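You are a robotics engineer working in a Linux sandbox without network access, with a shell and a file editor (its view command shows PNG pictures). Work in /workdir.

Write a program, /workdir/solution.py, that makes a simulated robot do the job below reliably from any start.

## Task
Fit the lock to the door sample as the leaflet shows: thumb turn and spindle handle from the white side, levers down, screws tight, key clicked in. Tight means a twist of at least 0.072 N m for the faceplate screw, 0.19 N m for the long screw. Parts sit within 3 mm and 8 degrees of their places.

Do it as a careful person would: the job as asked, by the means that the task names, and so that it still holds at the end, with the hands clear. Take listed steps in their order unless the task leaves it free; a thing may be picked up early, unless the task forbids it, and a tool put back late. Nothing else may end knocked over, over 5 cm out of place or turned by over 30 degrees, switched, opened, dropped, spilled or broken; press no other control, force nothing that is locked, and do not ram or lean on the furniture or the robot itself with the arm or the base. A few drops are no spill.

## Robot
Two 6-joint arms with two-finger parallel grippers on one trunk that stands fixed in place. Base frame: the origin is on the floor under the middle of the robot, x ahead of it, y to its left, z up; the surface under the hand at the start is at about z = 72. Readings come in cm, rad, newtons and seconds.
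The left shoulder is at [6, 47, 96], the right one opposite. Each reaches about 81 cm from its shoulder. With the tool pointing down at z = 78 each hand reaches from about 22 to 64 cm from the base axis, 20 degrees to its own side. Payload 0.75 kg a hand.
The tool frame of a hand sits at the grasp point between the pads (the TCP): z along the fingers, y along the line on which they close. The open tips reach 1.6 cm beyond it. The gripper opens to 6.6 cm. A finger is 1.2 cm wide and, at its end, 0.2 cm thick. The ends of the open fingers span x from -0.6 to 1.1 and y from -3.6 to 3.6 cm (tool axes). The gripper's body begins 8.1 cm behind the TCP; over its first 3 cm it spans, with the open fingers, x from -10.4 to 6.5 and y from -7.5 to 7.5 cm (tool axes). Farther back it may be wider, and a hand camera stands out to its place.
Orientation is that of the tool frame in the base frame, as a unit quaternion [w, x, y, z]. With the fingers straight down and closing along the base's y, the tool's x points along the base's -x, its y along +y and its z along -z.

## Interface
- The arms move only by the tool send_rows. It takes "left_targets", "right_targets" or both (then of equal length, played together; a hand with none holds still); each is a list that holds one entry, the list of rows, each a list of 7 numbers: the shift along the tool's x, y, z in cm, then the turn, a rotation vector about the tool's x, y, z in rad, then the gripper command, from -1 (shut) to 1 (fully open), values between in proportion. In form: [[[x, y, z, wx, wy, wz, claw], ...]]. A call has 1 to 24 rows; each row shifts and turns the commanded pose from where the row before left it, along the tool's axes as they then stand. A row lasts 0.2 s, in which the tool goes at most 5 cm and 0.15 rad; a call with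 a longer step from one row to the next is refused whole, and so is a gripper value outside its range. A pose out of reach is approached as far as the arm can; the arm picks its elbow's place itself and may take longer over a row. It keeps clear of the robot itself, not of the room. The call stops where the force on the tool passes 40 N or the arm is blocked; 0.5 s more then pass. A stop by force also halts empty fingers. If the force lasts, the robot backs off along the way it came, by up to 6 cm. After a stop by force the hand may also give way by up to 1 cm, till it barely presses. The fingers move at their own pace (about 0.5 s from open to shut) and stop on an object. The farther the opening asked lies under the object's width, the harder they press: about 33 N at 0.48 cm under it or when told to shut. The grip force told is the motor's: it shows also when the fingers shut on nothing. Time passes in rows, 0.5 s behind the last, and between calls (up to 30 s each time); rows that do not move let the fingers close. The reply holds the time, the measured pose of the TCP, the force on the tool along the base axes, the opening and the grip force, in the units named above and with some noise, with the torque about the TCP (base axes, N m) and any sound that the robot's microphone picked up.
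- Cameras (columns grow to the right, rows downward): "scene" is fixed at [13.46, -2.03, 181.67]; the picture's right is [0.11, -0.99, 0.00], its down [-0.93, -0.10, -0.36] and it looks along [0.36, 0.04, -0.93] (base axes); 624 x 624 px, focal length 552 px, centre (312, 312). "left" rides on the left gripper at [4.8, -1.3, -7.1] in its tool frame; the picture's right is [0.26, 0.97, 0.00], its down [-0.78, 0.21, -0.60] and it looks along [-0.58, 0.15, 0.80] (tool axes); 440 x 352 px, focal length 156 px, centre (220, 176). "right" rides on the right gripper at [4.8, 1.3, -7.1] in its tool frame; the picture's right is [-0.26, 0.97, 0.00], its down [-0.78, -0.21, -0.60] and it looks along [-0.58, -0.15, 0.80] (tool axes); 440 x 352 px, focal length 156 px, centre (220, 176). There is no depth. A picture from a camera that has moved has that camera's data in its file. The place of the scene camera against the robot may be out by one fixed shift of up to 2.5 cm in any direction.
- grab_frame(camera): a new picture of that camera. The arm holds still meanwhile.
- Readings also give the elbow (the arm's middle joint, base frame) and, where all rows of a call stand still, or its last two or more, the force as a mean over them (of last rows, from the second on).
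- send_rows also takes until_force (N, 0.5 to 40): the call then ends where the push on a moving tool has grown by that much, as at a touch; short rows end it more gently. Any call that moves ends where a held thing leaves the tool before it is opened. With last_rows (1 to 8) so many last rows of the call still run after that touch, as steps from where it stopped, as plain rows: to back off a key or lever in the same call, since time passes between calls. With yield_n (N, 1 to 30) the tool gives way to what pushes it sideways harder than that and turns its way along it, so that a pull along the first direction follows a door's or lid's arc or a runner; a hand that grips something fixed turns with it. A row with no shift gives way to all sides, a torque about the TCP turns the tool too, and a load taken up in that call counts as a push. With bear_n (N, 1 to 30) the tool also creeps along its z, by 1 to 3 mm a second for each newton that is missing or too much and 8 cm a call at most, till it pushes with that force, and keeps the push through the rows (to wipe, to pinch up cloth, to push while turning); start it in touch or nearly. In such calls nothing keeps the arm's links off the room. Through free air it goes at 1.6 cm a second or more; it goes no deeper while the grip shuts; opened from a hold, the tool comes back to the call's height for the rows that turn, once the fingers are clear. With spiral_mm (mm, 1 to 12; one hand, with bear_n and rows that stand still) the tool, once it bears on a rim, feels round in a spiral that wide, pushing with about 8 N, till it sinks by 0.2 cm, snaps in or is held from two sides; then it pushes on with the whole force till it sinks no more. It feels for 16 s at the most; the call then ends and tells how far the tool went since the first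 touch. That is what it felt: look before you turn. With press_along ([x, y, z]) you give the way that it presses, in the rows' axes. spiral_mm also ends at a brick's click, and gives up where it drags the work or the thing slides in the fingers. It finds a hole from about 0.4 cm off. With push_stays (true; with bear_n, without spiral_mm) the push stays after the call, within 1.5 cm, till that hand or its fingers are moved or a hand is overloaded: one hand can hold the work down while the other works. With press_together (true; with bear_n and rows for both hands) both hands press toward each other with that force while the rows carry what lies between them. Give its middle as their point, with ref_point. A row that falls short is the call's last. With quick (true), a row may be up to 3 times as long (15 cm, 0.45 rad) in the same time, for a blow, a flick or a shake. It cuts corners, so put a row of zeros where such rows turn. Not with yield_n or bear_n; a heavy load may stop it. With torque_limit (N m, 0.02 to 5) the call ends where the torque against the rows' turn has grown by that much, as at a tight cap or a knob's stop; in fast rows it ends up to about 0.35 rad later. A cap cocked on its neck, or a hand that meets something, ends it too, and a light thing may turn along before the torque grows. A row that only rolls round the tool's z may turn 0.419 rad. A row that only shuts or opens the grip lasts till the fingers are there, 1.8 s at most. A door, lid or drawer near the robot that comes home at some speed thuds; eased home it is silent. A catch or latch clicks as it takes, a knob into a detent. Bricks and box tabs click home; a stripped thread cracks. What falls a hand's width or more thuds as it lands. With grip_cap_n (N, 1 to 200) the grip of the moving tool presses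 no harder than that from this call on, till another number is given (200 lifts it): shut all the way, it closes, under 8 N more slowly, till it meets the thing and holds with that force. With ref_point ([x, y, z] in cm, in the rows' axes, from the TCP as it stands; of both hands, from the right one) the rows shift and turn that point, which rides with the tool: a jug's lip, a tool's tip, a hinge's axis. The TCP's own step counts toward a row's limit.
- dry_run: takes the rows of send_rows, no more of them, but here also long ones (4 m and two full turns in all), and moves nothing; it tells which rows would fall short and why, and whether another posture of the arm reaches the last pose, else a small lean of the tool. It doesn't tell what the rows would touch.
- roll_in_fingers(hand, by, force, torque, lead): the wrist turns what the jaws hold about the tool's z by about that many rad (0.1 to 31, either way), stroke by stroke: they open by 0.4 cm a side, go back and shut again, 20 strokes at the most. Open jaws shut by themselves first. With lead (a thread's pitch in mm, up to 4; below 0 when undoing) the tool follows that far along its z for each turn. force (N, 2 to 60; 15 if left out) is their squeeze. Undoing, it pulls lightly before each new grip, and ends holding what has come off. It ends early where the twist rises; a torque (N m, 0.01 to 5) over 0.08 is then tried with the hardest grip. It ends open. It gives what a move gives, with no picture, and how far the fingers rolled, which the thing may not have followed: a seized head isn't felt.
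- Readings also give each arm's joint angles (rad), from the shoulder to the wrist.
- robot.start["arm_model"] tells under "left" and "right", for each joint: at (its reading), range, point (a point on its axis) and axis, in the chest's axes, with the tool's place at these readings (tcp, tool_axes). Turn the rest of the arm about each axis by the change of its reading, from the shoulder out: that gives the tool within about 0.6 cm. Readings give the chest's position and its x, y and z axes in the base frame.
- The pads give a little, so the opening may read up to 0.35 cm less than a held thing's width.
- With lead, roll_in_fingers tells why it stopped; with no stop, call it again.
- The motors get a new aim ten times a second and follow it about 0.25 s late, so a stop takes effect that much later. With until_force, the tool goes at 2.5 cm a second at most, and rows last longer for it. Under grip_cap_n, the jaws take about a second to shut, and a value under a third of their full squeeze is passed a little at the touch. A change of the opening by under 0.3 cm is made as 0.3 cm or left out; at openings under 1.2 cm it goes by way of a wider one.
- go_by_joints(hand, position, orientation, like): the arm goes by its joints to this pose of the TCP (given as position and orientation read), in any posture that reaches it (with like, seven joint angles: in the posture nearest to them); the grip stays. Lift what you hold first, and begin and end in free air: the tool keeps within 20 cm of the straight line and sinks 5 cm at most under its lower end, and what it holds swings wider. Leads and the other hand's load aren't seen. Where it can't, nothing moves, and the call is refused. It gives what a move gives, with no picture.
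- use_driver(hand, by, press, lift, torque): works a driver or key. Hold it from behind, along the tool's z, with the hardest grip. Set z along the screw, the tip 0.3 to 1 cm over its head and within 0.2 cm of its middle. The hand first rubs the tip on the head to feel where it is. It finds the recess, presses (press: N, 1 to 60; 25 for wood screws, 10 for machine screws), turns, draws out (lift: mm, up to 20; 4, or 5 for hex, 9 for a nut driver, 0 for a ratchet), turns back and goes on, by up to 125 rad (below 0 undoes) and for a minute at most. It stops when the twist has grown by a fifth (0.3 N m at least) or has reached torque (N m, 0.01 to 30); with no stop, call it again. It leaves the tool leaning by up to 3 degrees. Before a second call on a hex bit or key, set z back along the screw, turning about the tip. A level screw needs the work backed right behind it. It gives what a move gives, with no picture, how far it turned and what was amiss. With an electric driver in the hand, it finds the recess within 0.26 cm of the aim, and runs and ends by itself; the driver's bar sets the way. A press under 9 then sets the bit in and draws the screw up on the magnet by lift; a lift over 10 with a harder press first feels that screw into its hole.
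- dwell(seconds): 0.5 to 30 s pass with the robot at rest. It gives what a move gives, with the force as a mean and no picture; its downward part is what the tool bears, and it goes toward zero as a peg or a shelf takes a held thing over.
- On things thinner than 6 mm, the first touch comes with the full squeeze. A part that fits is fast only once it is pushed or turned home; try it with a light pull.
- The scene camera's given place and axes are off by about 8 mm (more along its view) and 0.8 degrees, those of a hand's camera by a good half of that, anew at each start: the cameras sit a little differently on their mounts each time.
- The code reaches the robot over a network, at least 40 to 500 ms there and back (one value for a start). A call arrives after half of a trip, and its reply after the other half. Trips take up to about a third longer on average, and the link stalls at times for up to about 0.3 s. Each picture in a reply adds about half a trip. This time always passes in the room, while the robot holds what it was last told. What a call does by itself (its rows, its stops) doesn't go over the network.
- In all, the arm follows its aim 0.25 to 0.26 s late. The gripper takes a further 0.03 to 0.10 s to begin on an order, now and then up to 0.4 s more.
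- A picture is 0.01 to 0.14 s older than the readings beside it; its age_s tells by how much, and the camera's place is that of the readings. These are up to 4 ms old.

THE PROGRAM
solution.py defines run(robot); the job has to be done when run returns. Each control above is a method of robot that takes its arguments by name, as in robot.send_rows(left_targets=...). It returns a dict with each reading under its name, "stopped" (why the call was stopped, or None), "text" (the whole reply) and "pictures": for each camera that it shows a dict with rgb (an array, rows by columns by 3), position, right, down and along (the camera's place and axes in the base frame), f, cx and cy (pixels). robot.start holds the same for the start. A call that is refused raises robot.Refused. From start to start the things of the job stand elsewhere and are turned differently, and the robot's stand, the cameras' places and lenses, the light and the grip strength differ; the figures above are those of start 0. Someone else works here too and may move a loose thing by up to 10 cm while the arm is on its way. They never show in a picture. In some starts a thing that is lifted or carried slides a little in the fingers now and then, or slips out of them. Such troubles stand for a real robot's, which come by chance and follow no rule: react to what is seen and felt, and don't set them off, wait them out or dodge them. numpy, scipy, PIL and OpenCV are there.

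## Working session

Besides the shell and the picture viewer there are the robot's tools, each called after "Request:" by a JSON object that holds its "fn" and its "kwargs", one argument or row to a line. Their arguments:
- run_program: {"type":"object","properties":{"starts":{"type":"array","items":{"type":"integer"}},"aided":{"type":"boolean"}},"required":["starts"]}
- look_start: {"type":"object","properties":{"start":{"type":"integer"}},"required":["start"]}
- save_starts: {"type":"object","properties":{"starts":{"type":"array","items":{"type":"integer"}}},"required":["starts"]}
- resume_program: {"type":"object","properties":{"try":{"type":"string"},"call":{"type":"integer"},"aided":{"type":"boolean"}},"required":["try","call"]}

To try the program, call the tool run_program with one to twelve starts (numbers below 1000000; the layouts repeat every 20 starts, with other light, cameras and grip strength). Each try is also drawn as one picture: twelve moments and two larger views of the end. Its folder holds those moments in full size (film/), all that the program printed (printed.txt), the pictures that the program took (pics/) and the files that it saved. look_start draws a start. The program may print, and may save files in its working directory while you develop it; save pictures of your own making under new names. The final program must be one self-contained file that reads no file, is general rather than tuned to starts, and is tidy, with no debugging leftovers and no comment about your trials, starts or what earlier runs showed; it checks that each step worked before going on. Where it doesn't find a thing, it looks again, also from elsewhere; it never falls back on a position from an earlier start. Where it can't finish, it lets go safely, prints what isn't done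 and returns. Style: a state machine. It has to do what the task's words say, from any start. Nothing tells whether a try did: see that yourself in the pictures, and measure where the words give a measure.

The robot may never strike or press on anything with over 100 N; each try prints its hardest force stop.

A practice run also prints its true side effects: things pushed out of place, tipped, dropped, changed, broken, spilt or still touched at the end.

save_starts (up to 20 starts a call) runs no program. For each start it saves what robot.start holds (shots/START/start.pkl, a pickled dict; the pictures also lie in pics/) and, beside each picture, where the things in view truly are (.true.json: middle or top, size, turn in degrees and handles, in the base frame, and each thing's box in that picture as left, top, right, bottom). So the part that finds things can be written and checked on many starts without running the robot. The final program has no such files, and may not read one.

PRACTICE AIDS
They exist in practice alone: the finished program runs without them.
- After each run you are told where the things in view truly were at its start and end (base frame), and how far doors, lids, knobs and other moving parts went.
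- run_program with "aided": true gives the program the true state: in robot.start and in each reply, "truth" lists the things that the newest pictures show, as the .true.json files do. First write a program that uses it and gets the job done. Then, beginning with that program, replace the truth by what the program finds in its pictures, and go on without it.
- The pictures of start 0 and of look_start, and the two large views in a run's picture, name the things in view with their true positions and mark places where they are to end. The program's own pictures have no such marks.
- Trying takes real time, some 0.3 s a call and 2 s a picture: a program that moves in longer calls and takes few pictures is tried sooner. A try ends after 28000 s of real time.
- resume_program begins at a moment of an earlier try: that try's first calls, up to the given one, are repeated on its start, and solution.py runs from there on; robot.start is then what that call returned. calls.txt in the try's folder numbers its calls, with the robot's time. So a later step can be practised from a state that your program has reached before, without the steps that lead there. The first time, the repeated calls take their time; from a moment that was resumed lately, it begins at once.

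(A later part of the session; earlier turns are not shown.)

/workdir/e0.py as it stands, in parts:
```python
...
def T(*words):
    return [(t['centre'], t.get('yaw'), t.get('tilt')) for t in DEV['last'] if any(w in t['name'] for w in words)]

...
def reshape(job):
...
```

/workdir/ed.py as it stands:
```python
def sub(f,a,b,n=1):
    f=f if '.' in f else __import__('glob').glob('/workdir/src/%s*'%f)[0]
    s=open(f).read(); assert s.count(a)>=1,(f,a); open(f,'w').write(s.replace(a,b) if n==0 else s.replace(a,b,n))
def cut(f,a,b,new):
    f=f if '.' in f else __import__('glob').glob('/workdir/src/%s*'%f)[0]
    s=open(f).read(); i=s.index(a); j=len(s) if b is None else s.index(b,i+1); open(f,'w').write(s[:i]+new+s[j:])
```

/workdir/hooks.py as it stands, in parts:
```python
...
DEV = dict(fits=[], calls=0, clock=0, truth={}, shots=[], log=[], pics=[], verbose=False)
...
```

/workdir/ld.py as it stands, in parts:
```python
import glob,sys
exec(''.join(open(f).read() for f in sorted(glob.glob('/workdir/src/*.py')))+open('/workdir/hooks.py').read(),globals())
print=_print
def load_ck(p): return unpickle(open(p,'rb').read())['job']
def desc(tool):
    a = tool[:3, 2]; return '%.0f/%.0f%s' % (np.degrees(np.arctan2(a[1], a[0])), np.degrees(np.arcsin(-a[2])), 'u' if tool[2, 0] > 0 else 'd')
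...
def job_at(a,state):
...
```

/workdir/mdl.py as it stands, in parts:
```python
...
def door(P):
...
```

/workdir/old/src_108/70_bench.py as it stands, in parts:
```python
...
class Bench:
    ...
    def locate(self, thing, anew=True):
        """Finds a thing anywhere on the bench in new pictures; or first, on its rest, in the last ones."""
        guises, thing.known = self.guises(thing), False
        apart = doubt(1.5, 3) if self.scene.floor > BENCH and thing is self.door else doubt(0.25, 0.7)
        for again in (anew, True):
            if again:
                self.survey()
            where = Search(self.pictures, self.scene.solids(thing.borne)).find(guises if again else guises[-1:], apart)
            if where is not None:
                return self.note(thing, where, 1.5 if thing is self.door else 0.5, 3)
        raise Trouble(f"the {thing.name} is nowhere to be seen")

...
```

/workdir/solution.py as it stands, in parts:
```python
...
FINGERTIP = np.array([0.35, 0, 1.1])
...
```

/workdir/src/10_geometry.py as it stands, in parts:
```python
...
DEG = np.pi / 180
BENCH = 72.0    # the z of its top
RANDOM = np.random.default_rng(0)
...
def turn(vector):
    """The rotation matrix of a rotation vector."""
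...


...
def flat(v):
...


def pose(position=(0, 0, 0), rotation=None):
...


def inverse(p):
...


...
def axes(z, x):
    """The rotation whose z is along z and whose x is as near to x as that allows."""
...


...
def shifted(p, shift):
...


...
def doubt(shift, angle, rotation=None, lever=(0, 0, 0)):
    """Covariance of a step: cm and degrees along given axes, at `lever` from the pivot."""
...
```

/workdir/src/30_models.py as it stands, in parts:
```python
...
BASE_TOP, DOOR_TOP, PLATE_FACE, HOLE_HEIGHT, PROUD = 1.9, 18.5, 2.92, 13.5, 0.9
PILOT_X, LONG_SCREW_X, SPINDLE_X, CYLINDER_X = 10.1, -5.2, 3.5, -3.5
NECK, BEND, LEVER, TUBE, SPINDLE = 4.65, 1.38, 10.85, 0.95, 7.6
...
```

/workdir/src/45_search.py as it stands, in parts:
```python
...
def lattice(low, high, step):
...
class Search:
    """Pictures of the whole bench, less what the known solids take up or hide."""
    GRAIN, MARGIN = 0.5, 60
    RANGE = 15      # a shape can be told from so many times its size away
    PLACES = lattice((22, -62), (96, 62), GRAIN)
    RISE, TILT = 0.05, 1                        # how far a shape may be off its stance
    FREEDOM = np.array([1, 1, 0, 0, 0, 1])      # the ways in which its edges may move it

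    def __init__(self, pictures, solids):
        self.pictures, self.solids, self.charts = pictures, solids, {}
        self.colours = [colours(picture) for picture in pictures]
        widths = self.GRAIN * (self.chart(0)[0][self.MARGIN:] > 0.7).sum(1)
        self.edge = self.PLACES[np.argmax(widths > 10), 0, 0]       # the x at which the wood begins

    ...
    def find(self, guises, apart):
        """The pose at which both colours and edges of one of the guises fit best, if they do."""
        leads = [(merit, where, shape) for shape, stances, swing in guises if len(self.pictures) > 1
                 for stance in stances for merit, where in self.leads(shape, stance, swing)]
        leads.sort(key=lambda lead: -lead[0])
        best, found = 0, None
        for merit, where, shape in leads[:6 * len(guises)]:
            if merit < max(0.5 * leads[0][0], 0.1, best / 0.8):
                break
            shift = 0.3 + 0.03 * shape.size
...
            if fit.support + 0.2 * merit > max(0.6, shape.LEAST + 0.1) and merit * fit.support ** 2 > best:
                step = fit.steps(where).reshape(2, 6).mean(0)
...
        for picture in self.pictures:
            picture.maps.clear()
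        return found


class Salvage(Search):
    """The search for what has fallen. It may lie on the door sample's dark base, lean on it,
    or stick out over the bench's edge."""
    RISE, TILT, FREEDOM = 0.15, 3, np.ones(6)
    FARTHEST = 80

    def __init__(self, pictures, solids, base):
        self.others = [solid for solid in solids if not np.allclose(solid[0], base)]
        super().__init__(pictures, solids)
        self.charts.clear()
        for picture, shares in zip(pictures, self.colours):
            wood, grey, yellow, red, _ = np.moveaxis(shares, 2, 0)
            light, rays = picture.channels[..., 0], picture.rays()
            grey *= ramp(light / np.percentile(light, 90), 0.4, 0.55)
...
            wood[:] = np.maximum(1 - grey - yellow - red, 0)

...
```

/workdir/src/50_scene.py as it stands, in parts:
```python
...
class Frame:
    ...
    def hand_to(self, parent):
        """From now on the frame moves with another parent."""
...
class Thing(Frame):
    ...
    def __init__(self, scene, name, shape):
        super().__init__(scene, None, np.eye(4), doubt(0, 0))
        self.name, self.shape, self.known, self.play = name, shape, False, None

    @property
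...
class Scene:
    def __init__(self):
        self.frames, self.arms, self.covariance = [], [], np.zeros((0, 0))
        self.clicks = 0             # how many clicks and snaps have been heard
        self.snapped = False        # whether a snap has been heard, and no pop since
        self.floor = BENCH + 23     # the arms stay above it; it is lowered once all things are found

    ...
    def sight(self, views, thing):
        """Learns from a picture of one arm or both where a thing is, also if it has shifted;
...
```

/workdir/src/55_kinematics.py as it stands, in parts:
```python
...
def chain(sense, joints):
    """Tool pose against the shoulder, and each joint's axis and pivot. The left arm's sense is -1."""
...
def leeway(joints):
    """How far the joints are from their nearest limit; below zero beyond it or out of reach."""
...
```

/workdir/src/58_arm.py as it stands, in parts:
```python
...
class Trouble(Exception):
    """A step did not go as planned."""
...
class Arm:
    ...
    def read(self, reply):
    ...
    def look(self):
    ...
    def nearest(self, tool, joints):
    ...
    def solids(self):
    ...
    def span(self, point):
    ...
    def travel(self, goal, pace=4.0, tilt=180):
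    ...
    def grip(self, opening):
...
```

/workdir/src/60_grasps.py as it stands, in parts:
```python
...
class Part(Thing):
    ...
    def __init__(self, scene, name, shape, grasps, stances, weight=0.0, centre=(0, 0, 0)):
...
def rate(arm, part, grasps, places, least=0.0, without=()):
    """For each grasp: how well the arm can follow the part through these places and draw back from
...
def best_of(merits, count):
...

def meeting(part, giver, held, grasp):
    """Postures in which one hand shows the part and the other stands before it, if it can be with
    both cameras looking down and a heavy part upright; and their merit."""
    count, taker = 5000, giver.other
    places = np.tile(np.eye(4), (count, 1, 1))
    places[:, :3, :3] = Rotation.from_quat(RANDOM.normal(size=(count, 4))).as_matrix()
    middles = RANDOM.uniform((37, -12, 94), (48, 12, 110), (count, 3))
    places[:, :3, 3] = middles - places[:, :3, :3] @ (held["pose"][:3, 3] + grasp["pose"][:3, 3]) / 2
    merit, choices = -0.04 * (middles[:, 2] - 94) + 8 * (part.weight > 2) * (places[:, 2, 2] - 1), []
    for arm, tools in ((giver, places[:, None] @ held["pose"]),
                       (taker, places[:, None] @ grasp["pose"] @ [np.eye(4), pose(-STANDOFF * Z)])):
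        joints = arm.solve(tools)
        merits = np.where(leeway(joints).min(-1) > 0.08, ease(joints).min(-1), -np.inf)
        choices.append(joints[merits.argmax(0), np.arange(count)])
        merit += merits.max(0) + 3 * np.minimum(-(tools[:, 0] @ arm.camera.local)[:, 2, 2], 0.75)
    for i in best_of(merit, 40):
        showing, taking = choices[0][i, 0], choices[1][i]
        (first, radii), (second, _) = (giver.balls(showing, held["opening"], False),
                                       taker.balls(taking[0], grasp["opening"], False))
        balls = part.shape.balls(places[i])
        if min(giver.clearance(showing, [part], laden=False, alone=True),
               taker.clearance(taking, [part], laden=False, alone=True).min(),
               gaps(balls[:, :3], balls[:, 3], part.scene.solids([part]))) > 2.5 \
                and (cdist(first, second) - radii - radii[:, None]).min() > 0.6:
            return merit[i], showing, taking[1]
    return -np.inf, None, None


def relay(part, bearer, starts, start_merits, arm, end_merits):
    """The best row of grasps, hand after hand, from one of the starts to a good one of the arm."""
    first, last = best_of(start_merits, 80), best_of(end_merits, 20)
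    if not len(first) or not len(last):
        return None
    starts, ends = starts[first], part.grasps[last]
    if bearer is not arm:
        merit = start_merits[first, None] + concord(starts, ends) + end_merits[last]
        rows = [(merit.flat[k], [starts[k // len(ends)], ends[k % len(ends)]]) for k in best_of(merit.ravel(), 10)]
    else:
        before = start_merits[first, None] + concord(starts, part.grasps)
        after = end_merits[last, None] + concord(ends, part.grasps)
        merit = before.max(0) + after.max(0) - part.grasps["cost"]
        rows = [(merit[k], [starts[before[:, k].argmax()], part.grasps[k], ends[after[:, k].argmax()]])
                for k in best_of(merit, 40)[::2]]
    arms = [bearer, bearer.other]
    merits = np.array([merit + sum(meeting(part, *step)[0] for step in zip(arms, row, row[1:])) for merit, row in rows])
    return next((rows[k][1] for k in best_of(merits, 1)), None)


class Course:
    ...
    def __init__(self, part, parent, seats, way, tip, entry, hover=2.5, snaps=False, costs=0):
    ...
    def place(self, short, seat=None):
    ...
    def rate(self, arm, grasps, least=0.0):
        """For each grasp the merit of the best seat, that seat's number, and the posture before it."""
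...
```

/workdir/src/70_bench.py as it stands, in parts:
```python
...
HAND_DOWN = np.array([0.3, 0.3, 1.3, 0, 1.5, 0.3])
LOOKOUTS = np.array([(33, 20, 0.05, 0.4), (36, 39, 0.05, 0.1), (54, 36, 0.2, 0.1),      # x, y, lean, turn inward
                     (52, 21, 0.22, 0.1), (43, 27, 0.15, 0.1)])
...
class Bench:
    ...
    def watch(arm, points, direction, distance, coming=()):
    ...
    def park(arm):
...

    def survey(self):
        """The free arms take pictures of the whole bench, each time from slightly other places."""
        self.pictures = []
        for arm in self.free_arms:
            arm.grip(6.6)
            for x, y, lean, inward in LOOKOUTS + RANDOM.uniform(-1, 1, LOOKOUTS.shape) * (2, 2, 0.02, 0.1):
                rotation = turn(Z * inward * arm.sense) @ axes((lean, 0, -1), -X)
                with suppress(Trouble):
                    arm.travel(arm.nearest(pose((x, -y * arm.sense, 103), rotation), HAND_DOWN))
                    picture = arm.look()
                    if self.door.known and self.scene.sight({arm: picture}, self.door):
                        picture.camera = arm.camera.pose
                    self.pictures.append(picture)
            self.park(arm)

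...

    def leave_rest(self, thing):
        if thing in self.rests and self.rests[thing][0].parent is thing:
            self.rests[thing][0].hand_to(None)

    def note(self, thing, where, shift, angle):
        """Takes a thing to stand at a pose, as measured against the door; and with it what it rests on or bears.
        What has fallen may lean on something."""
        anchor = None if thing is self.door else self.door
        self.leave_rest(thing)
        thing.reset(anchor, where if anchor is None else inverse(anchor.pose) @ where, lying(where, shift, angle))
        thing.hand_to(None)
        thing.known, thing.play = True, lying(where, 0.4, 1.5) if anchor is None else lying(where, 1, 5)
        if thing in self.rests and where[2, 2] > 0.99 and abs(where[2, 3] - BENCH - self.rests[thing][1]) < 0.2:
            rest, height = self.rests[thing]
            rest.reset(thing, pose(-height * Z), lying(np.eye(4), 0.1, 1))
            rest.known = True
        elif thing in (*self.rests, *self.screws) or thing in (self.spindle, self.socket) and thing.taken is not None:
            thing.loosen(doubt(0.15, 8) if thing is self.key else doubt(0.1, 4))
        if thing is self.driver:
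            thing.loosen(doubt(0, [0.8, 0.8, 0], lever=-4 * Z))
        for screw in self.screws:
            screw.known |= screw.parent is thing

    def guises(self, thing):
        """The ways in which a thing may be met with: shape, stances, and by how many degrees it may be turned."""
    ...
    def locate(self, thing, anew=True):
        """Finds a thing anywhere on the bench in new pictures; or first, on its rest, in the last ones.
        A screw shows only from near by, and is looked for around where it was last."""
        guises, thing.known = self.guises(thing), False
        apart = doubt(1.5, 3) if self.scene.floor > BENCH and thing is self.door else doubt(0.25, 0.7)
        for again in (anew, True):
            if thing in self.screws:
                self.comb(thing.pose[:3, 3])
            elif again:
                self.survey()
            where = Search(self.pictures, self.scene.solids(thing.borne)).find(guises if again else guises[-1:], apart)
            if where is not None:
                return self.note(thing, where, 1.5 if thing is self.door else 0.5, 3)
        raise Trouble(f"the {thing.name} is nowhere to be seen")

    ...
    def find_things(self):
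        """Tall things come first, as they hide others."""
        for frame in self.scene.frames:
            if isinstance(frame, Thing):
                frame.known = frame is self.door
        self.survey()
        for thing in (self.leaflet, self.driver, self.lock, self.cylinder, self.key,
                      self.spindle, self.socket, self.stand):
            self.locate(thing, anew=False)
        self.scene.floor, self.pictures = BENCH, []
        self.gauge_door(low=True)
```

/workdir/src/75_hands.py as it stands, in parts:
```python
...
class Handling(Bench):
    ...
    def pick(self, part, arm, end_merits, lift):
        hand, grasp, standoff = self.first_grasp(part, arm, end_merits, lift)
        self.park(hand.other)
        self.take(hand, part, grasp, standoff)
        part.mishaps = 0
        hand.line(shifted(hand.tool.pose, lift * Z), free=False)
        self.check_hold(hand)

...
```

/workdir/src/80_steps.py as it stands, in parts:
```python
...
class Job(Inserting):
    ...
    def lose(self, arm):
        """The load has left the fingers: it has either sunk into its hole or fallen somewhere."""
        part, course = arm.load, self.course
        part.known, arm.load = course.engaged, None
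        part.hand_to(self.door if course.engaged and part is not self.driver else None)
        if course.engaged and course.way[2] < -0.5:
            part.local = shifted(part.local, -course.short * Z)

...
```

View /workdir/v/a.png

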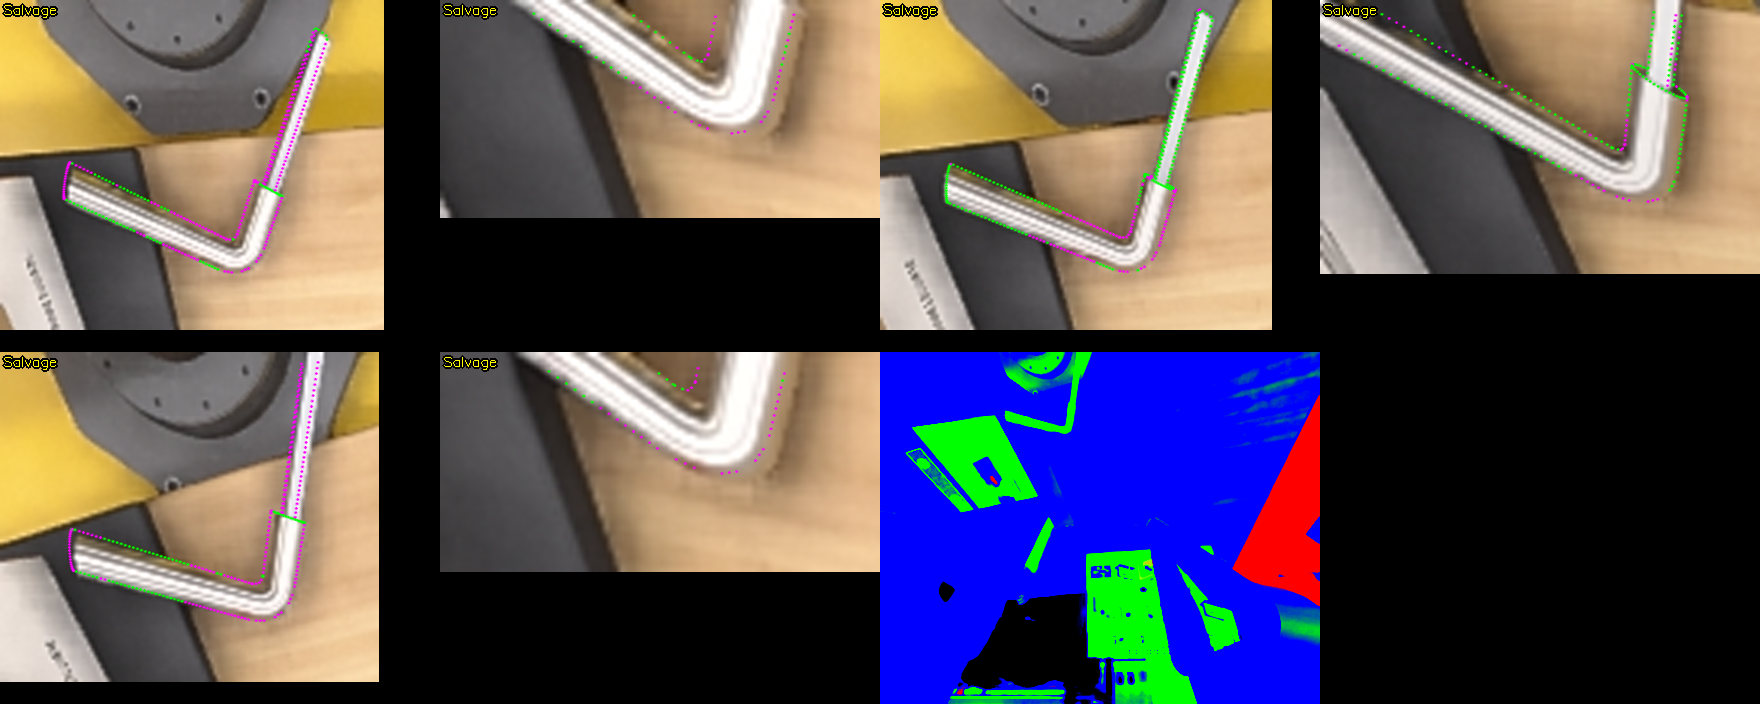

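```bash
cd /workdir; cat > x.py <<'E'
from ed import *
sub('45','''    RISE, TILT = 0.05, 1    ''','''    TRIES = 6                                   # how many leads are checked by their edges
    RISE, TILT = 0.05, 1    ''')
sub('45','leads[:6 * len(guises)]','leads[:self.TRIES * len(guises)]')
sub('45','RISE, TILT, FREEDOM = 0.15, 3, np.ones(6)','TRIES, RISE, TILT, FREEDOM = 12, 0.15, 3, np.ones(6)')
sub('50','''self.name, self.shape, self.known, self.play = name, shape, False, None
''','''self.name, self.shape, self.play = name, shape, None
        self.known = self.fallen = False
''')
sub('50','''        self.floor = BENCH + 23 ''','''        self.edge = None            # the x at which the bench begins
        self.floor = BENCH + 23 ''')
cut('70','    def survey(self):','    def leave_rest','''    def record(self, arm):
        picture = arm.look()
        if self.door.known and self.scene.sight({arm: picture}, self.door):
            picture.camera = arm.camera.pose
        self.pictures.append(picture)

    def survey(self):
        """The free arms take pictures of the whole bench, each time from slightly other places."""
        self.pictures = []
        for arm in self.free_arms:
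            arm.grip(6.6)
            for x, y, lean, inward in LOOKOUTS + RANDOM.uniform(-1, 1, LOOKOUTS.shape) * (2, 2, 0.02, 0.1):
                rotation = turn(Z * inward * arm.sense) @ axes((lean, 0, -1), -X)
                with suppress(Trouble):
                    arm.travel(arm.nearest(pose((x, -y * arm.sense, 103), rotation), HAND_DOWN))
                    self.record(arm)
            self.park(arm)

    def comb(self, point, distance):
        """The nearer free arm adds pictures of the bench all round a point."""
        arm = min(self.free_arms, key=lambda arm: arm.span(point))
        patch = distance / 3 * lattice((-1, -1), (1, 1), 1).reshape(-1, 3) + flat(point) + BENCH * Z
        arm.grip(6.6)
        for angle in np.arange(0, 360, 72) + RANDOM.uniform(0, 72):
            aside = turn(Z * angle * DEG) @ X
            with suppress(Trouble):
                self.watch(arm, patch + 3 * aside, -0.4 * aside - Z, distance)
                self.record(arm)
        self.park(arm)

    def look_for(self, thing):
        """A screw shows only from near by, and is looked for around where it was last.
        What else has fallen is also looked for at the door's foot."""
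        if thing in self.screws:
            self.pictures = []
            self.comb(thing.pose[:3, 3], 15)
        else:
            self.survey()
            for y in (-12, 12) if thing.fallen else ():
                self.comb(place(self.door.pose, (-6, y, 0)), 22)

''')
cut('70','''        """Finds a thing anywhere on''','''            if where is not None''','''        """Finds a thing anywhere on the bench in new pictures; or first, on its rest, in the last ones."""
        guises, thing.known = self.guises(thing), False
        apart = doubt(1.5, 3) if self.scene.floor > BENCH and thing is self.door else doubt(0.25, 0.7)
        for again in (anew, True):
            if again:
                self.look_for(thing)
            views = self.pictures, self.scene.solids(thing.borne)
            search = Salvage(*views, self.door.pose) if thing.fallen else Search(*views)
            where = search.find(guises if again else guises[-1:], apart)
''')
sub('45','''    def __init__(self, pictures, solids, base):
''','''    def __init__(self, pictures, solids, door):
        base = door @ pose(BASE_TOP / 2 * Z)
''')
sub('70','''                thing.hand_to(None)
                raise Trouble(f"the {thing.name} is not where it was")''','''                thing.fallen |= thing.parent is self.door
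                thing.hand_to(None)
                raise Trouble(f"the {thing.name} is not where it was")''')
sub('70','''        self.scene.floor, self.pictures = BENCH, []''','''        self.scene.edge, self.scene.floor, self.pictures = Search(self.pictures, []).edge, BENCH, []''')
sub('75','''        part.mishaps = 0
''','''        part.mishaps, part.fallen = 0, False
''')
sub('80','part.known, arm.load = course.engaged, None','part.known, part.fallen, arm.load = course.engaged, not course.engaged, None')
E
python3 x.py; cat > t_mt.py <<'E'
from ld import *
import ld,inspect
src=open('src/60_grasps.py').read(); src=src[src.index('def meeting'):src.index('def relay')]
for a in ('145:416','146:404','146:400'):
  for state in ('CYLINDER','SPINDLE','SOCKET','KEY'):
    job=job_at(a,state); edge=job.door_place[0]-27
    def fl(arm,course,lift,*x): DEV['a']=arm,course,lift
    job.fit_level=fl; getattr(job,'fit_'+state.lower())(); arm,course,lift=DEV['a']; part=course.part
    end=course.rate(arm,part.grasps)[0]; rated={h:rate(h,part,part.grasps,[shifted(part.pose,lift*Z),part.pose]) for h in (arm,arm.other)}
    if len(best_of(rated[arm][0]+end,1)): print(a,state,'direct'); continue
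    for w in (0,.15,.3):
        exec(src.replace('(48, 12, 110)','(52, 12, 110)' if w else '(48, 12, 110)').replace('    for arm, tools in','    merit += %f*np.minimum(middles[:,0]-%f-17,0)\n    for arm, tools in'%(w,edge)),ld.__dict__)
        for hand in (arm.other,arm):
            row=relay(part,hand,part.grasps,rated[hand][0],arm,end)
            if row: break
        out=[]
        for h,g,g2 in zip([hand,hand.other],row,row[1:]):
            m,q,q2=ld.meeting(part,h,g,g2); T=h.base.pose@chain(h.sense,q+h.links.offsets)[0]; W=T@inverse(g['pose']); c=place(W,part.centre)
            tq=[abs(np.cross(c-place(W@k['pose'],FINGERTIP),Z)@(W@k['pose'])[:3,1]) for k in (g,g2)]
            out.append('%.1f %s lee %.2f %.2f tq %.1f %.1f'%(m,c.round(0),leeway(q),leeway(q2),*tq))
        print(a,state,'edge %.0f'%edge,w,' | '.join(out),[place(g['pose'],FINGERTIP)[2].round(1).item() for g in row])
E
time python3 t_mt.py
```

```text
145:416 CYLINDER edge 35 0 12.5 [38. 11. 98.] lee 0.60 0.71 tq 4.0 1.4 | 12.3 [38.  6. 98.] lee 0.68 0.46 tq 1.3 3.9 [-0.1, 0.1, -0.1]
145:416 CYLINDER edge 35 0.15 11.8 [ 50.   6. 100.] lee 0.79 0.68 tq 3.7 1.4 | 11.5 [ 51.   9. 102.] lee 0.53 0.36 tq 1.1 3.3 [-0.1, 0.1, -0.1]
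145:416 CYLINDER edge 35 0.3 12.0 [ 51.  -2. 100.] lee 0.54 0.92 tq 2.9 1.1 | 11.0 [ 51.  -7. 110.] lee 0.60 0.70 tq 1.2 3.5 [-0.1, 0.1, -0.1]
145:416 SPINDLE edge 35 0 12.6 [ 42.  -7. 103.] lee 0.56 0.35 tq 0.6 1.2 | 12.4 [42.  3. 99.] lee 0.54 0.80 tq 0.8 1.5 [-2.6, -8.5, -1.1]
145:416 SPINDLE edge 35 0.15 11.2 [ 44.  -3. 104.] lee 0.36 0.51 tq 0.4 0.3 | 12.0 [ 51. -12. 104.] lee 0.76 0.62 tq 0.5 1.7 [-2.6, -8.5, -1.1]
145:416 SPINDLE edge 35 0.3 9.7 [49.  2. 99.] lee 0.64 0.48 tq 0.7 2.1 | 11.2 [ 50.  -6. 112.] lee 0.86 0.55 tq 0.2 1.7 [-2.6, -8.5, -1.1]
145:416 SOCKET edge 35 0 12.6 [40. 12. 98.] lee 0.58 0.55 tq 0.7 1.5 | 12.1 [ 41.   1. 107.] lee 0.90 1.07 tq 0.1 0.3 [-2.6, -8.5, -1.1]
145:416 SOCKET edge 35 0.15 11.4 [ 44.   8. 104.] lee 0.47 0.47 tq 0.5 1.4 | 11.4 [ 52.  -1. 102.] lee 0.48 0.73 tq 2.0 1.3 [-2.6, -8.5, -1.1]
145:416 SOCKET edge 35 0.3 11.1 [ 47.   6. 104.] lee 0.60 0.47 tq 0.6 1.0 | 11.7 [ 51.  10. 101.] lee 0.43 0.59 tq 0.2 0.8 [-2.6, -8.5, -1.1]
145:416 KEY edge 35 0 11.3 [40. -4. 94.] lee 0.66 0.69 tq 0.4 1.3 | 12.2 [ 37.   8. 101.] lee 0.73 0.49 tq 1.3 1.0 [-0.1, 0.0, -0.1]
145:416 KEY edge 35 0.15 11.4 [ 53. -10.  99.] lee 0.68 0.52 tq 0.1 0.8 | 11.8 [50.  2. 96.] lee 0.42 0.42 tq 1.3 0.6 [-0.1, 0.0, -0.1]
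145:416 KEY edge 35 0.3 10.7 [ 52. -10. 103.] lee 0.84 0.57 tq 0.7 0.8 | 11.8 [51.  1. 98.] lee 0.58 0.46 tq 1.1 1.0 [-0.1, 0.0, -0.1]
146:404 CYLINDER direct
146:404 SPINDLE edge 30 0 12.7 [ 37.  -8. 101.] lee 0.48 0.86 tq 0.6 1.8 | 12.3 [ 47. -13. 104.] lee 0.73 0.65 tq 1.1 1.5 [-2.6, -8.5, -1.1]
146:404 SPINDLE edge 30 0.15 12.2 [ 47. -13.  98.] lee 0.35 0.57 tq 0.6 3.9 | 12.2 [ 45. -12. 101.] lee 0.71 0.71 tq 0.6 1.5 [-2.6, -8.5, -1.1]
146:404 SPINDLE edge 30 0.3 11.9 [ 44.   1. 105.] lee 0.31 0.58 tq 0.5 2.3 | 12.3 [ 52. -11. 103.] lee 0.62 0.56 tq 1.2 1.5 [-2.6, -8.5, -1.1]
146:404 SOCKET edge 30 0 12.8 [ 35. -10.  97.] lee 0.45 0.69 tq 0.9 2.0 | 12.2 [ 38.   1. 101.] lee 0.47 0.82 tq 0.6 0.3 [-2.6, -8.5, -1.1]
146:404 SOCKET edge 30 0.15 12.0 [40. -2. 98.] lee 0.35 0.84 tq 1.1 2.5 | 12.2 [ 49.  -8. 106.] lee 0.42 0.64 tq 0.4 0.4 [-2.6, -8.5, -1.1]
146:404 SOCKET edge 30 0.3 11.7 [45. 11. 99.] lee 0.45 0.76 tq 0.6 3.5 | 12.6 [47.  3. 95.] lee 0.60 0.53 tq 0.1 0.5 [-2.6, -8.5, -1.1]
146:404 KEY edge 30 0 10.9 [ 43.   1. 104.] lee 0.45 0.33 tq 0.0 0.3 | 11.9 [ 42.  -2. 100.] lee 0.59 0.51 tq 0.7 1.1 [-0.4, 0.0, -0.1]
146:404 KEY edge 30 0.15 10.2 [42. -1. 99.] lee 0.56 0.63 tq 0.2 0.1 | 11.1 [ 38.   2. 100.] lee 0.53 0.61 tq 0.6 1.2 [-0.4, 0.0, -0.1]
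146:404 KEY edge 30 0.3 9.6 [ 46.  -7. 108.] lee 0.57 0.41 tq 0.2 0.1 | 11.0 [ 46.   6. 105.] lee 0.37 0.39 tq 0.9 0.5 [-0.4, 0.0, -0.1]
146:400 CYLINDER direct
146:400 SPINDLE edge 25 0 12.6 [ 41.   2. 102.] lee 0.45 0.39 tq 0.5 0.9 | 12.5 [38. -6. 99.] lee 0.76 0.43 tq 0.6 1.7 [-2.6, -8.5, -1.1]
146:400 SPINDLE edge 25 0.15 12.2 [39. -7. 99.] lee 0.63 0.51 tq 0.7 1.3 | 12.3 [ 45.   5. 103.] lee 0.62 0.95 tq 0.8 1.6 [-2.6, -8.5, -1.1]
146:400 SPINDLE edge 25 0.3 12.4 [ 45.  -5. 102.] lee 0.33 0.60 tq 0.6 1.9 | 12.2 [ 48.   4. 103.] lee 0.36 0.72 tq 0.8 1.7 [-2.6, -8.5, -1.1]
146:400 SOCKET edge 25 0 12.5 [36.  7. 99.] lee 0.65 0.41 tq 0.8 0.4 | 12.4 [ 38.  11. 103.] lee 0.38 0.85 tq 0.0 0.2 [-2.6, -8.5, -1.1]
146:400 SOCKET edge 25 0.15 12.5 [ 43.   6. 102.] lee 0.52 0.56 tq 0.6 1.5 | 12.4 [ 46.   3. 100.] lee 0.67 0.91 tq 0.1 0.6 [-2.6, -8.5, -1.1]
146:400 SOCKET edge 25 0.3 12.0 [ 43.   6. 105.] lee 0.36 0.40 tq 0.3 1.3 | 12.0 [ 42.  10. 101.] lee 0.43 0.56 tq 0.6 0.6 [-2.6, -8.5, -1.1]
146:400 KEY edge 25 0 11.0 [37.  6. 98.] lee 0.62 0.43 tq 0.2 0.1 | 12.2 [44.  1. 96.] lee 0.42 0.60 tq 0.7 1.1 [-0.4, 0.0, -0.1]
146:400 KEY edge 25 0.15 10.9 [41.  1. 98.] lee 0.61 0.42 tq 0.1 0.0 | 11.5 [48. -4. 97.] lee 0.44 0.61 tq 0.7 0.9 [-0.4, 0.0, -0.1]
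146:400 KEY edge 25 0.3 10.3 [44.  9. 97.] lee 0.37 0.63 tq 0.3 0.2 | 11.5 [42. -7. 95.] lee 0.52 0.82 tq 0.8 0.8 [-0.4, 0.0, -0.1]
real	0m55.722s
user	0m54.519s
sys	0m0.485s
```

```bash
cd /workdir && ls -la src && wc -l src/* && cat mk.py && diff -r old/src_147 src | head -400
```

```text
total 176
drwxr-xr-x 2 agent agent  4096 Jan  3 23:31 .
drwxr-xr-x 9 agent agent  4096 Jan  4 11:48 ..
-rw-r--r-- 1 agent agent  3259 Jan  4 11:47 10_geometry.py
-rw-r--r-- 1 agent agent  9128 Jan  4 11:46 20_shape.py
-rw-r--r-- 1 agent agent 11086 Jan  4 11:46 30_models.py
-rw-r--r-- 1 agent agent 13925 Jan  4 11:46 40_vision.py
-rw-r--r-- 1 agent agent  9996 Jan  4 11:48 45_search.py
-rw-r--r-- 1 agent agent  6601 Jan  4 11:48 50_scene.py
-rw-r--r-- 1 agent agent  4524 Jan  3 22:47 55_kinematics.py
-rw-r--r-- 1 agent agent 22502 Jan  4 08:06 58_arm.py
-rw-r--r-- 1 agent agent 11114 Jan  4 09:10 60_grasps.py
-rw-r--r-- 1 agent agent 14625 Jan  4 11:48 70_bench.py
-rw-r--r-- 1 agent agent  9510 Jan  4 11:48 75_hands.py
-rw-r--r-- 1 agent agent  9749 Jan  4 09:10 78_fitting.py
-rw-r--r-- 1 agent agent 15522 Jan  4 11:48 80_steps.py
-rw-r--r-- 1 agent agent  3198 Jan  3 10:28 90_machine.py
   111 src/10_geometry.py
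   169 src/20_shape.py
   240 src/30_models.py
   254 src/40_vision.py
   168 src/45_search.py
   142 src/50_scene.py
    88 src/55_kinematics.py
   438 src/58_arm.py
   215 src/60_grasps.py
   274 src/70_bench.py
   182 src/75_hands.py
   183 src/78_fitting.py
   307 src/80_steps.py
    83 src/90_machine.py
  2854 total
import sys,glob,base64,pickle,re
# mk.py [exp.py] [runs/NNN/ck_name.pkl ...]  -> solution.py ; no args -> final build
src=''.join(open(f).read() for f in sorted(glob.glob('/workdir/src/*.py')))
if len(sys.argv)>1:
    res={}
    for p in sys.argv[2:]:
        if '/' not in p: r,s,n=p.split(':'); p='runs/%03d_start%s/ck_%s.pkl'%(int(r),s,n)
        run,name=re.match(r'(.*)/ck_(.*)\.pkl',p).groups()
        l=[l for l in open(run+'/full.txt') if l.startswith('== '+name+' ')][-1]; print(run,l.strip())
        res[float(re.search(r't=([\d.]+)',l).group(1))]=base64.b64encode(open(p,'rb').read()).decode()
    src+=open('/workdir/hooks.py').read()+'\n\n'+open('/workdir/e0.py').read()+open(sys.argv[1]).read()+'\nRESUME='+repr(res)+'\n'
compile(src,'solution.py','exec'); open('/workdir/solution.py','w').write(src)
diff -r old/src_147/10_geometry.py src/10_geometry.py
25c25
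< BENCH, BENCH_EDGE = 72.0, 31.0      # the z of its top, and the x at which it begins
---
> BENCH = 72.0    # the z of its top
diff -r old/src_147/20_shape.py src/20_shape.py
22a23,26
>     @property
>     def size(self):
>         return np.ptp(self.spots[:, :3], axis=0).max()
> 
116c120
<     def balls(self, where):
---
>     def balls(self, where, spacing=2.2):
121c125
<         rows = rows[np.unique(np.round(rows[:, :3] / 2.2), axis=0, return_index=True)[1]]
---
>         rows = rows[np.unique(np.round(rows[:, :3] / spacing), axis=0, return_index=True)[1]]
diff -r old/src_147/30_models.py src/30_models.py
7c7
< DOOR_TOP, PLATE_FACE, HOLE_HEIGHT, PROUD = 18.5, 2.92, 13.5, 0.9
---
> BASE_TOP, DOOR_TOP, PLATE_FACE, HOLE_HEIGHT, PROUD = 1.9, 18.5, 2.92, 13.5, 0.9
19,20c19,20
<     s.block((-14.5, -8.5, 0), (14.5, 8.5, 1.9), DARK, 0.5, without=[-Z])
<     s.block((-13.52, -1.97, 1.9), (13.52, 1.97, floor), without=[Z])
---
>     s.block((-14.5, -8.5, 0), (14.5, 8.5, BASE_TOP), DARK, 0.5, without=[-Z])
>     s.block((-13.52, -1.97, BASE_TOP), (13.52, 1.97, floor), without=[Z])
diff -r old/src_147/40_vision.py src/40_vision.py
48a49,53
>     def rays(self):
>         """The direction in which each pixel looks."""
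>         pixels = np.dstack(np.indices(self.free.shape)[::-1])
>         return (pixels - self.centre) @ self.camera[:3, :2].T + self.f * self.camera[:3, 2]
> 
diff -r old/src_147/45_search.py src/45_search.py
46a47,49
>     TRIES = 6                                   # how many leads are checked by their edges
>     RISE, TILT = 0.05, 1                        # how far a shape may be off its stance
>     FREEDOM = np.array([1, 1, 0, 0, 0, 1])      # the ways in which its edges may move it
50a54,58
>         widths = self.GRAIN * (self.chart(0)[0][self.MARGIN:] > 0.7).sum(1)
>         self.edge = self.PLACES[np.argmax(widths > 10), 0, 0]       # the x at which the wood begins
> 
>     def covered(self, eye, points):
>         return hidden(eye, points, self.solids, inset=-0.5)
59c67
<                 shown[shown] = ~hidden(picture.eye, points[shown], self.solids, inset=-0.5)
---
>                 shown[shown] = ~self.covered(picture.eye, points[shown])
88c96
<         merits *= (self.PLACES[..., 0] > BENCH_EDGE) & (nearest < self.RANGE * np.ptp(shape.spots[:, :3], axis=0).max())
---
>         merits *= (self.PLACES[..., 0] > self.edge) & (nearest < self.RANGE * shape.size)
107c115
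<         for merit, where, shape in leads[:6 * len(guises)]:
---
>         for merit, where, shape in leads[:self.TRIES * len(guises)]:
110,111c118,119
<             size = 0.3 + 0.03 * np.ptp(shape.spots[:, :3], axis=0).max()
<             fit = self.confirm(shape, where, doubt([size, size, 0.05], [1, 1, 6]), apart)
---
>             shift = 0.3 + 0.03 * shape.size
>             fit = self.confirm(shape, where, doubt([shift, shift, self.RISE], [self.TILT, self.TILT, 6]), apart)
114c122
<                 best, found = merit * fit.support ** 2, nudged(where, step * [1, 1, 0, 0, 0, 1])
---
>                 best, found = merit * fit.support ** 2, nudged(where, step * self.FREEDOM)
117a126,168
> 
> 
> class Salvage(Search):
>     """The search for what has fallen. It may lie on the door sample's dark base, lean on it,
>     or stick out over the bench's edge."""
>     TRIES, RISE, TILT, FREEDOM = 12, 0.15, 3, np.ones(6)
>     FARTHEST = 80
> 
>     def __init__(self, pictures, solids, door):
>         base = door @ pose(BASE_TOP / 2 * Z)
>         self.others = [solid for solid in solids if not np.allclose(solid[0], base)]
>         super().__init__(pictures, solids)
>         self.charts.clear()
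>         for picture, shares in zip(pictures, self.colours):
>             wood, grey, yellow, red, _ = np.moveaxis(shares, 2, 0)
>             light, rays = picture.channels[..., 0], picture.rays()
>             grey *= ramp(light / np.percentile(light, 90), 0.4, 0.55)
>             yellow *= rays @ np.cross(picture.eye - (self.edge, 0, BENCH), Y) < 0
>             wood[:] = np.maximum(1 - grey - yellow - red, 0)
> 
>     def covered(self, eye, points):
>         """Above a known thing a picture shows only that thing."""
>         return hidden(eye, eye + (points - eye) * (eye[2] - BENCH) / (eye[2] - points[:, 2:]), self.others, -0.5)
> 
>     def settled(self, shape, where):
>         """The lowest pose near to one at which the shape is clear of the bench and the solids."""
>         balls, best = shape.balls(where, 0.08 * shape.size), np.r_[2 * Z, 0, 0, 0]
>         middle = balls[:, :3].mean(0)
>         for scale in (1, 0.5, 0.25, 0.12):
>             steps = best + scale * RANDOM.uniform(-1, 1, (500, 6)) * (0.3, 0.3, 3, 0.25, 0.25, 0)
>             steps[0] = best
>             centres = np.inner(balls[:, :3] - middle, Rotation.from_rotvec(steps[:, 3:]).as_matrix()).swapaxes(0, 1)
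>             centres += middle + steps[:, None, :3]
>             room = np.minimum(gaps(centres, balls[:, 3], self.solids), (centres[..., 2] - balls[:, 3]).min(1) - BENCH)
>             best = steps[np.argmin(steps[:, 2] + 3 * np.maximum(-room - 0.05, 0))]
>         return pose(middle + best[:3], turn(best[3:])) @ shifted(where, -middle)
> 
>     def leads(self, shape, stance, swing):
>         for height in np.linspace(0, BASE_TOP, 3):
>             for merit, where in super().leads(shape, shifted(stance, height * Z), swing):
>                 settled = self.settled(shape, where)
>                 if where[0, 3] < self.FARTHEST and abs((shape.balls(settled) - shape.balls(where))[:, 2].mean()) < 0.8:
>                     yield merit, settled
diff -r old/src_147/50_scene.py src/50_scene.py
66c66,67
<         self.name, self.shape, self.known, self.play = name, shape, False, None
---
>         self.name, self.shape, self.play = name, shape, None
>         self.known = self.fallen = False
84a86
>         self.edge = None            # the x at which the bench begins
diff -r old/src_147/70_bench.py src/70_bench.py
116a117,122
>     def record(self, arm):
>         picture = arm.look()
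>         if self.door.known and self.scene.sight({arm: picture}, self.door):
>             picture.camera = arm.camera.pose
>         self.pictures.append(picture)
> 
126,129c132
<                     picture = arm.look()
<                     if self.door.known and self.scene.sight({arm: picture}, self.door):
<                         picture.camera = arm.camera.pose
<                     self.pictures.append(picture)
---
>                     self.record(arm)
132,135c135,138
<     def comb(self, point):
<         """The nearer free arm takes close pictures of the bench all round a point."""
<         arm, self.pictures = min(self.free_arms, key=lambda arm: arm.span(point)), []
<         patch = lattice((-5, -5), (5, 5), 5).reshape(-1, 3) + flat(point) + BENCH * Z
---
>     def comb(self, point, distance):
>         """The nearer free arm adds pictures of the bench all round a point."""
>         arm = min(self.free_arms, key=lambda arm: arm.span(point))
>         patch = distance / 3 * lattice((-1, -1), (1, 1), 1).reshape(-1, 3) + flat(point) + BENCH * Z
140,141c143,156
<                 self.watch(arm, patch + 3 * aside, -0.4 * aside - Z, 15)
<                 self.pictures.append(arm.look())
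---
>                 self.watch(arm, patch + 3 * aside, -0.4 * aside - Z, distance)
>                 self.record(arm)
>         self.park(arm)
> 
>     def look_for(self, thing):
>         """A screw shows only from near by, and is looked for around where it was last.
>         What else has fallen is also looked for at the door's foot."""
>         if thing in self.screws:
>             self.pictures = []
>             self.comb(thing.pose[:3, 3], 15)
>         else:
>             self.survey()
>             for y in (-12, 12) if thing.fallen else ():
>                 self.comb(place(self.door.pose, (-6, y, 0)), 22)
184,185c199
<         """Finds a thing anywhere on the bench in new pictures; or first, on its rest, in the last ones.
<         A screw shows only from near by, and is looked for around where it was last."""
---
>         """Finds a thing anywhere on the bench in new pictures; or first, on its rest, in the last ones."""
189,193c203,207
<             if thing in self.screws:
<                 self.comb(thing.pose[:3, 3])
<             elif again:
<                 self.survey()
<             where = Search(self.pictures, self.scene.solids(thing.borne)).find(guises if again else guises[-1:], apart)
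---
>             if again:
>                 self.look_for(thing)
>             views = self.pictures, self.scene.solids(thing.borne)
>             search = Salvage(*views, self.door.pose) if thing.fallen else Search(*views)
>             where = search.find(guises if again else guises[-1:], apart)
222a237
>                 thing.fallen |= thing.parent is self.door
258c273
<         self.scene.floor, self.pictures = BENCH, []
---
>         self.scene.edge, self.scene.floor, self.pictures = Search(self.pictures, []).edge, BENCH, []
diff -r old/src_147/75_hands.py src/75_hands.py
144c144
<         part.mishaps = 0
---
>         part.mishaps, part.fallen = 0, False
diff -r old/src_147/80_steps.py src/80_steps.py
276c276
<         part.known, arm.load = course.engaged, None
---
>         part.known, part.fallen, arm.load = course.engaged, not course.engaged, None
```

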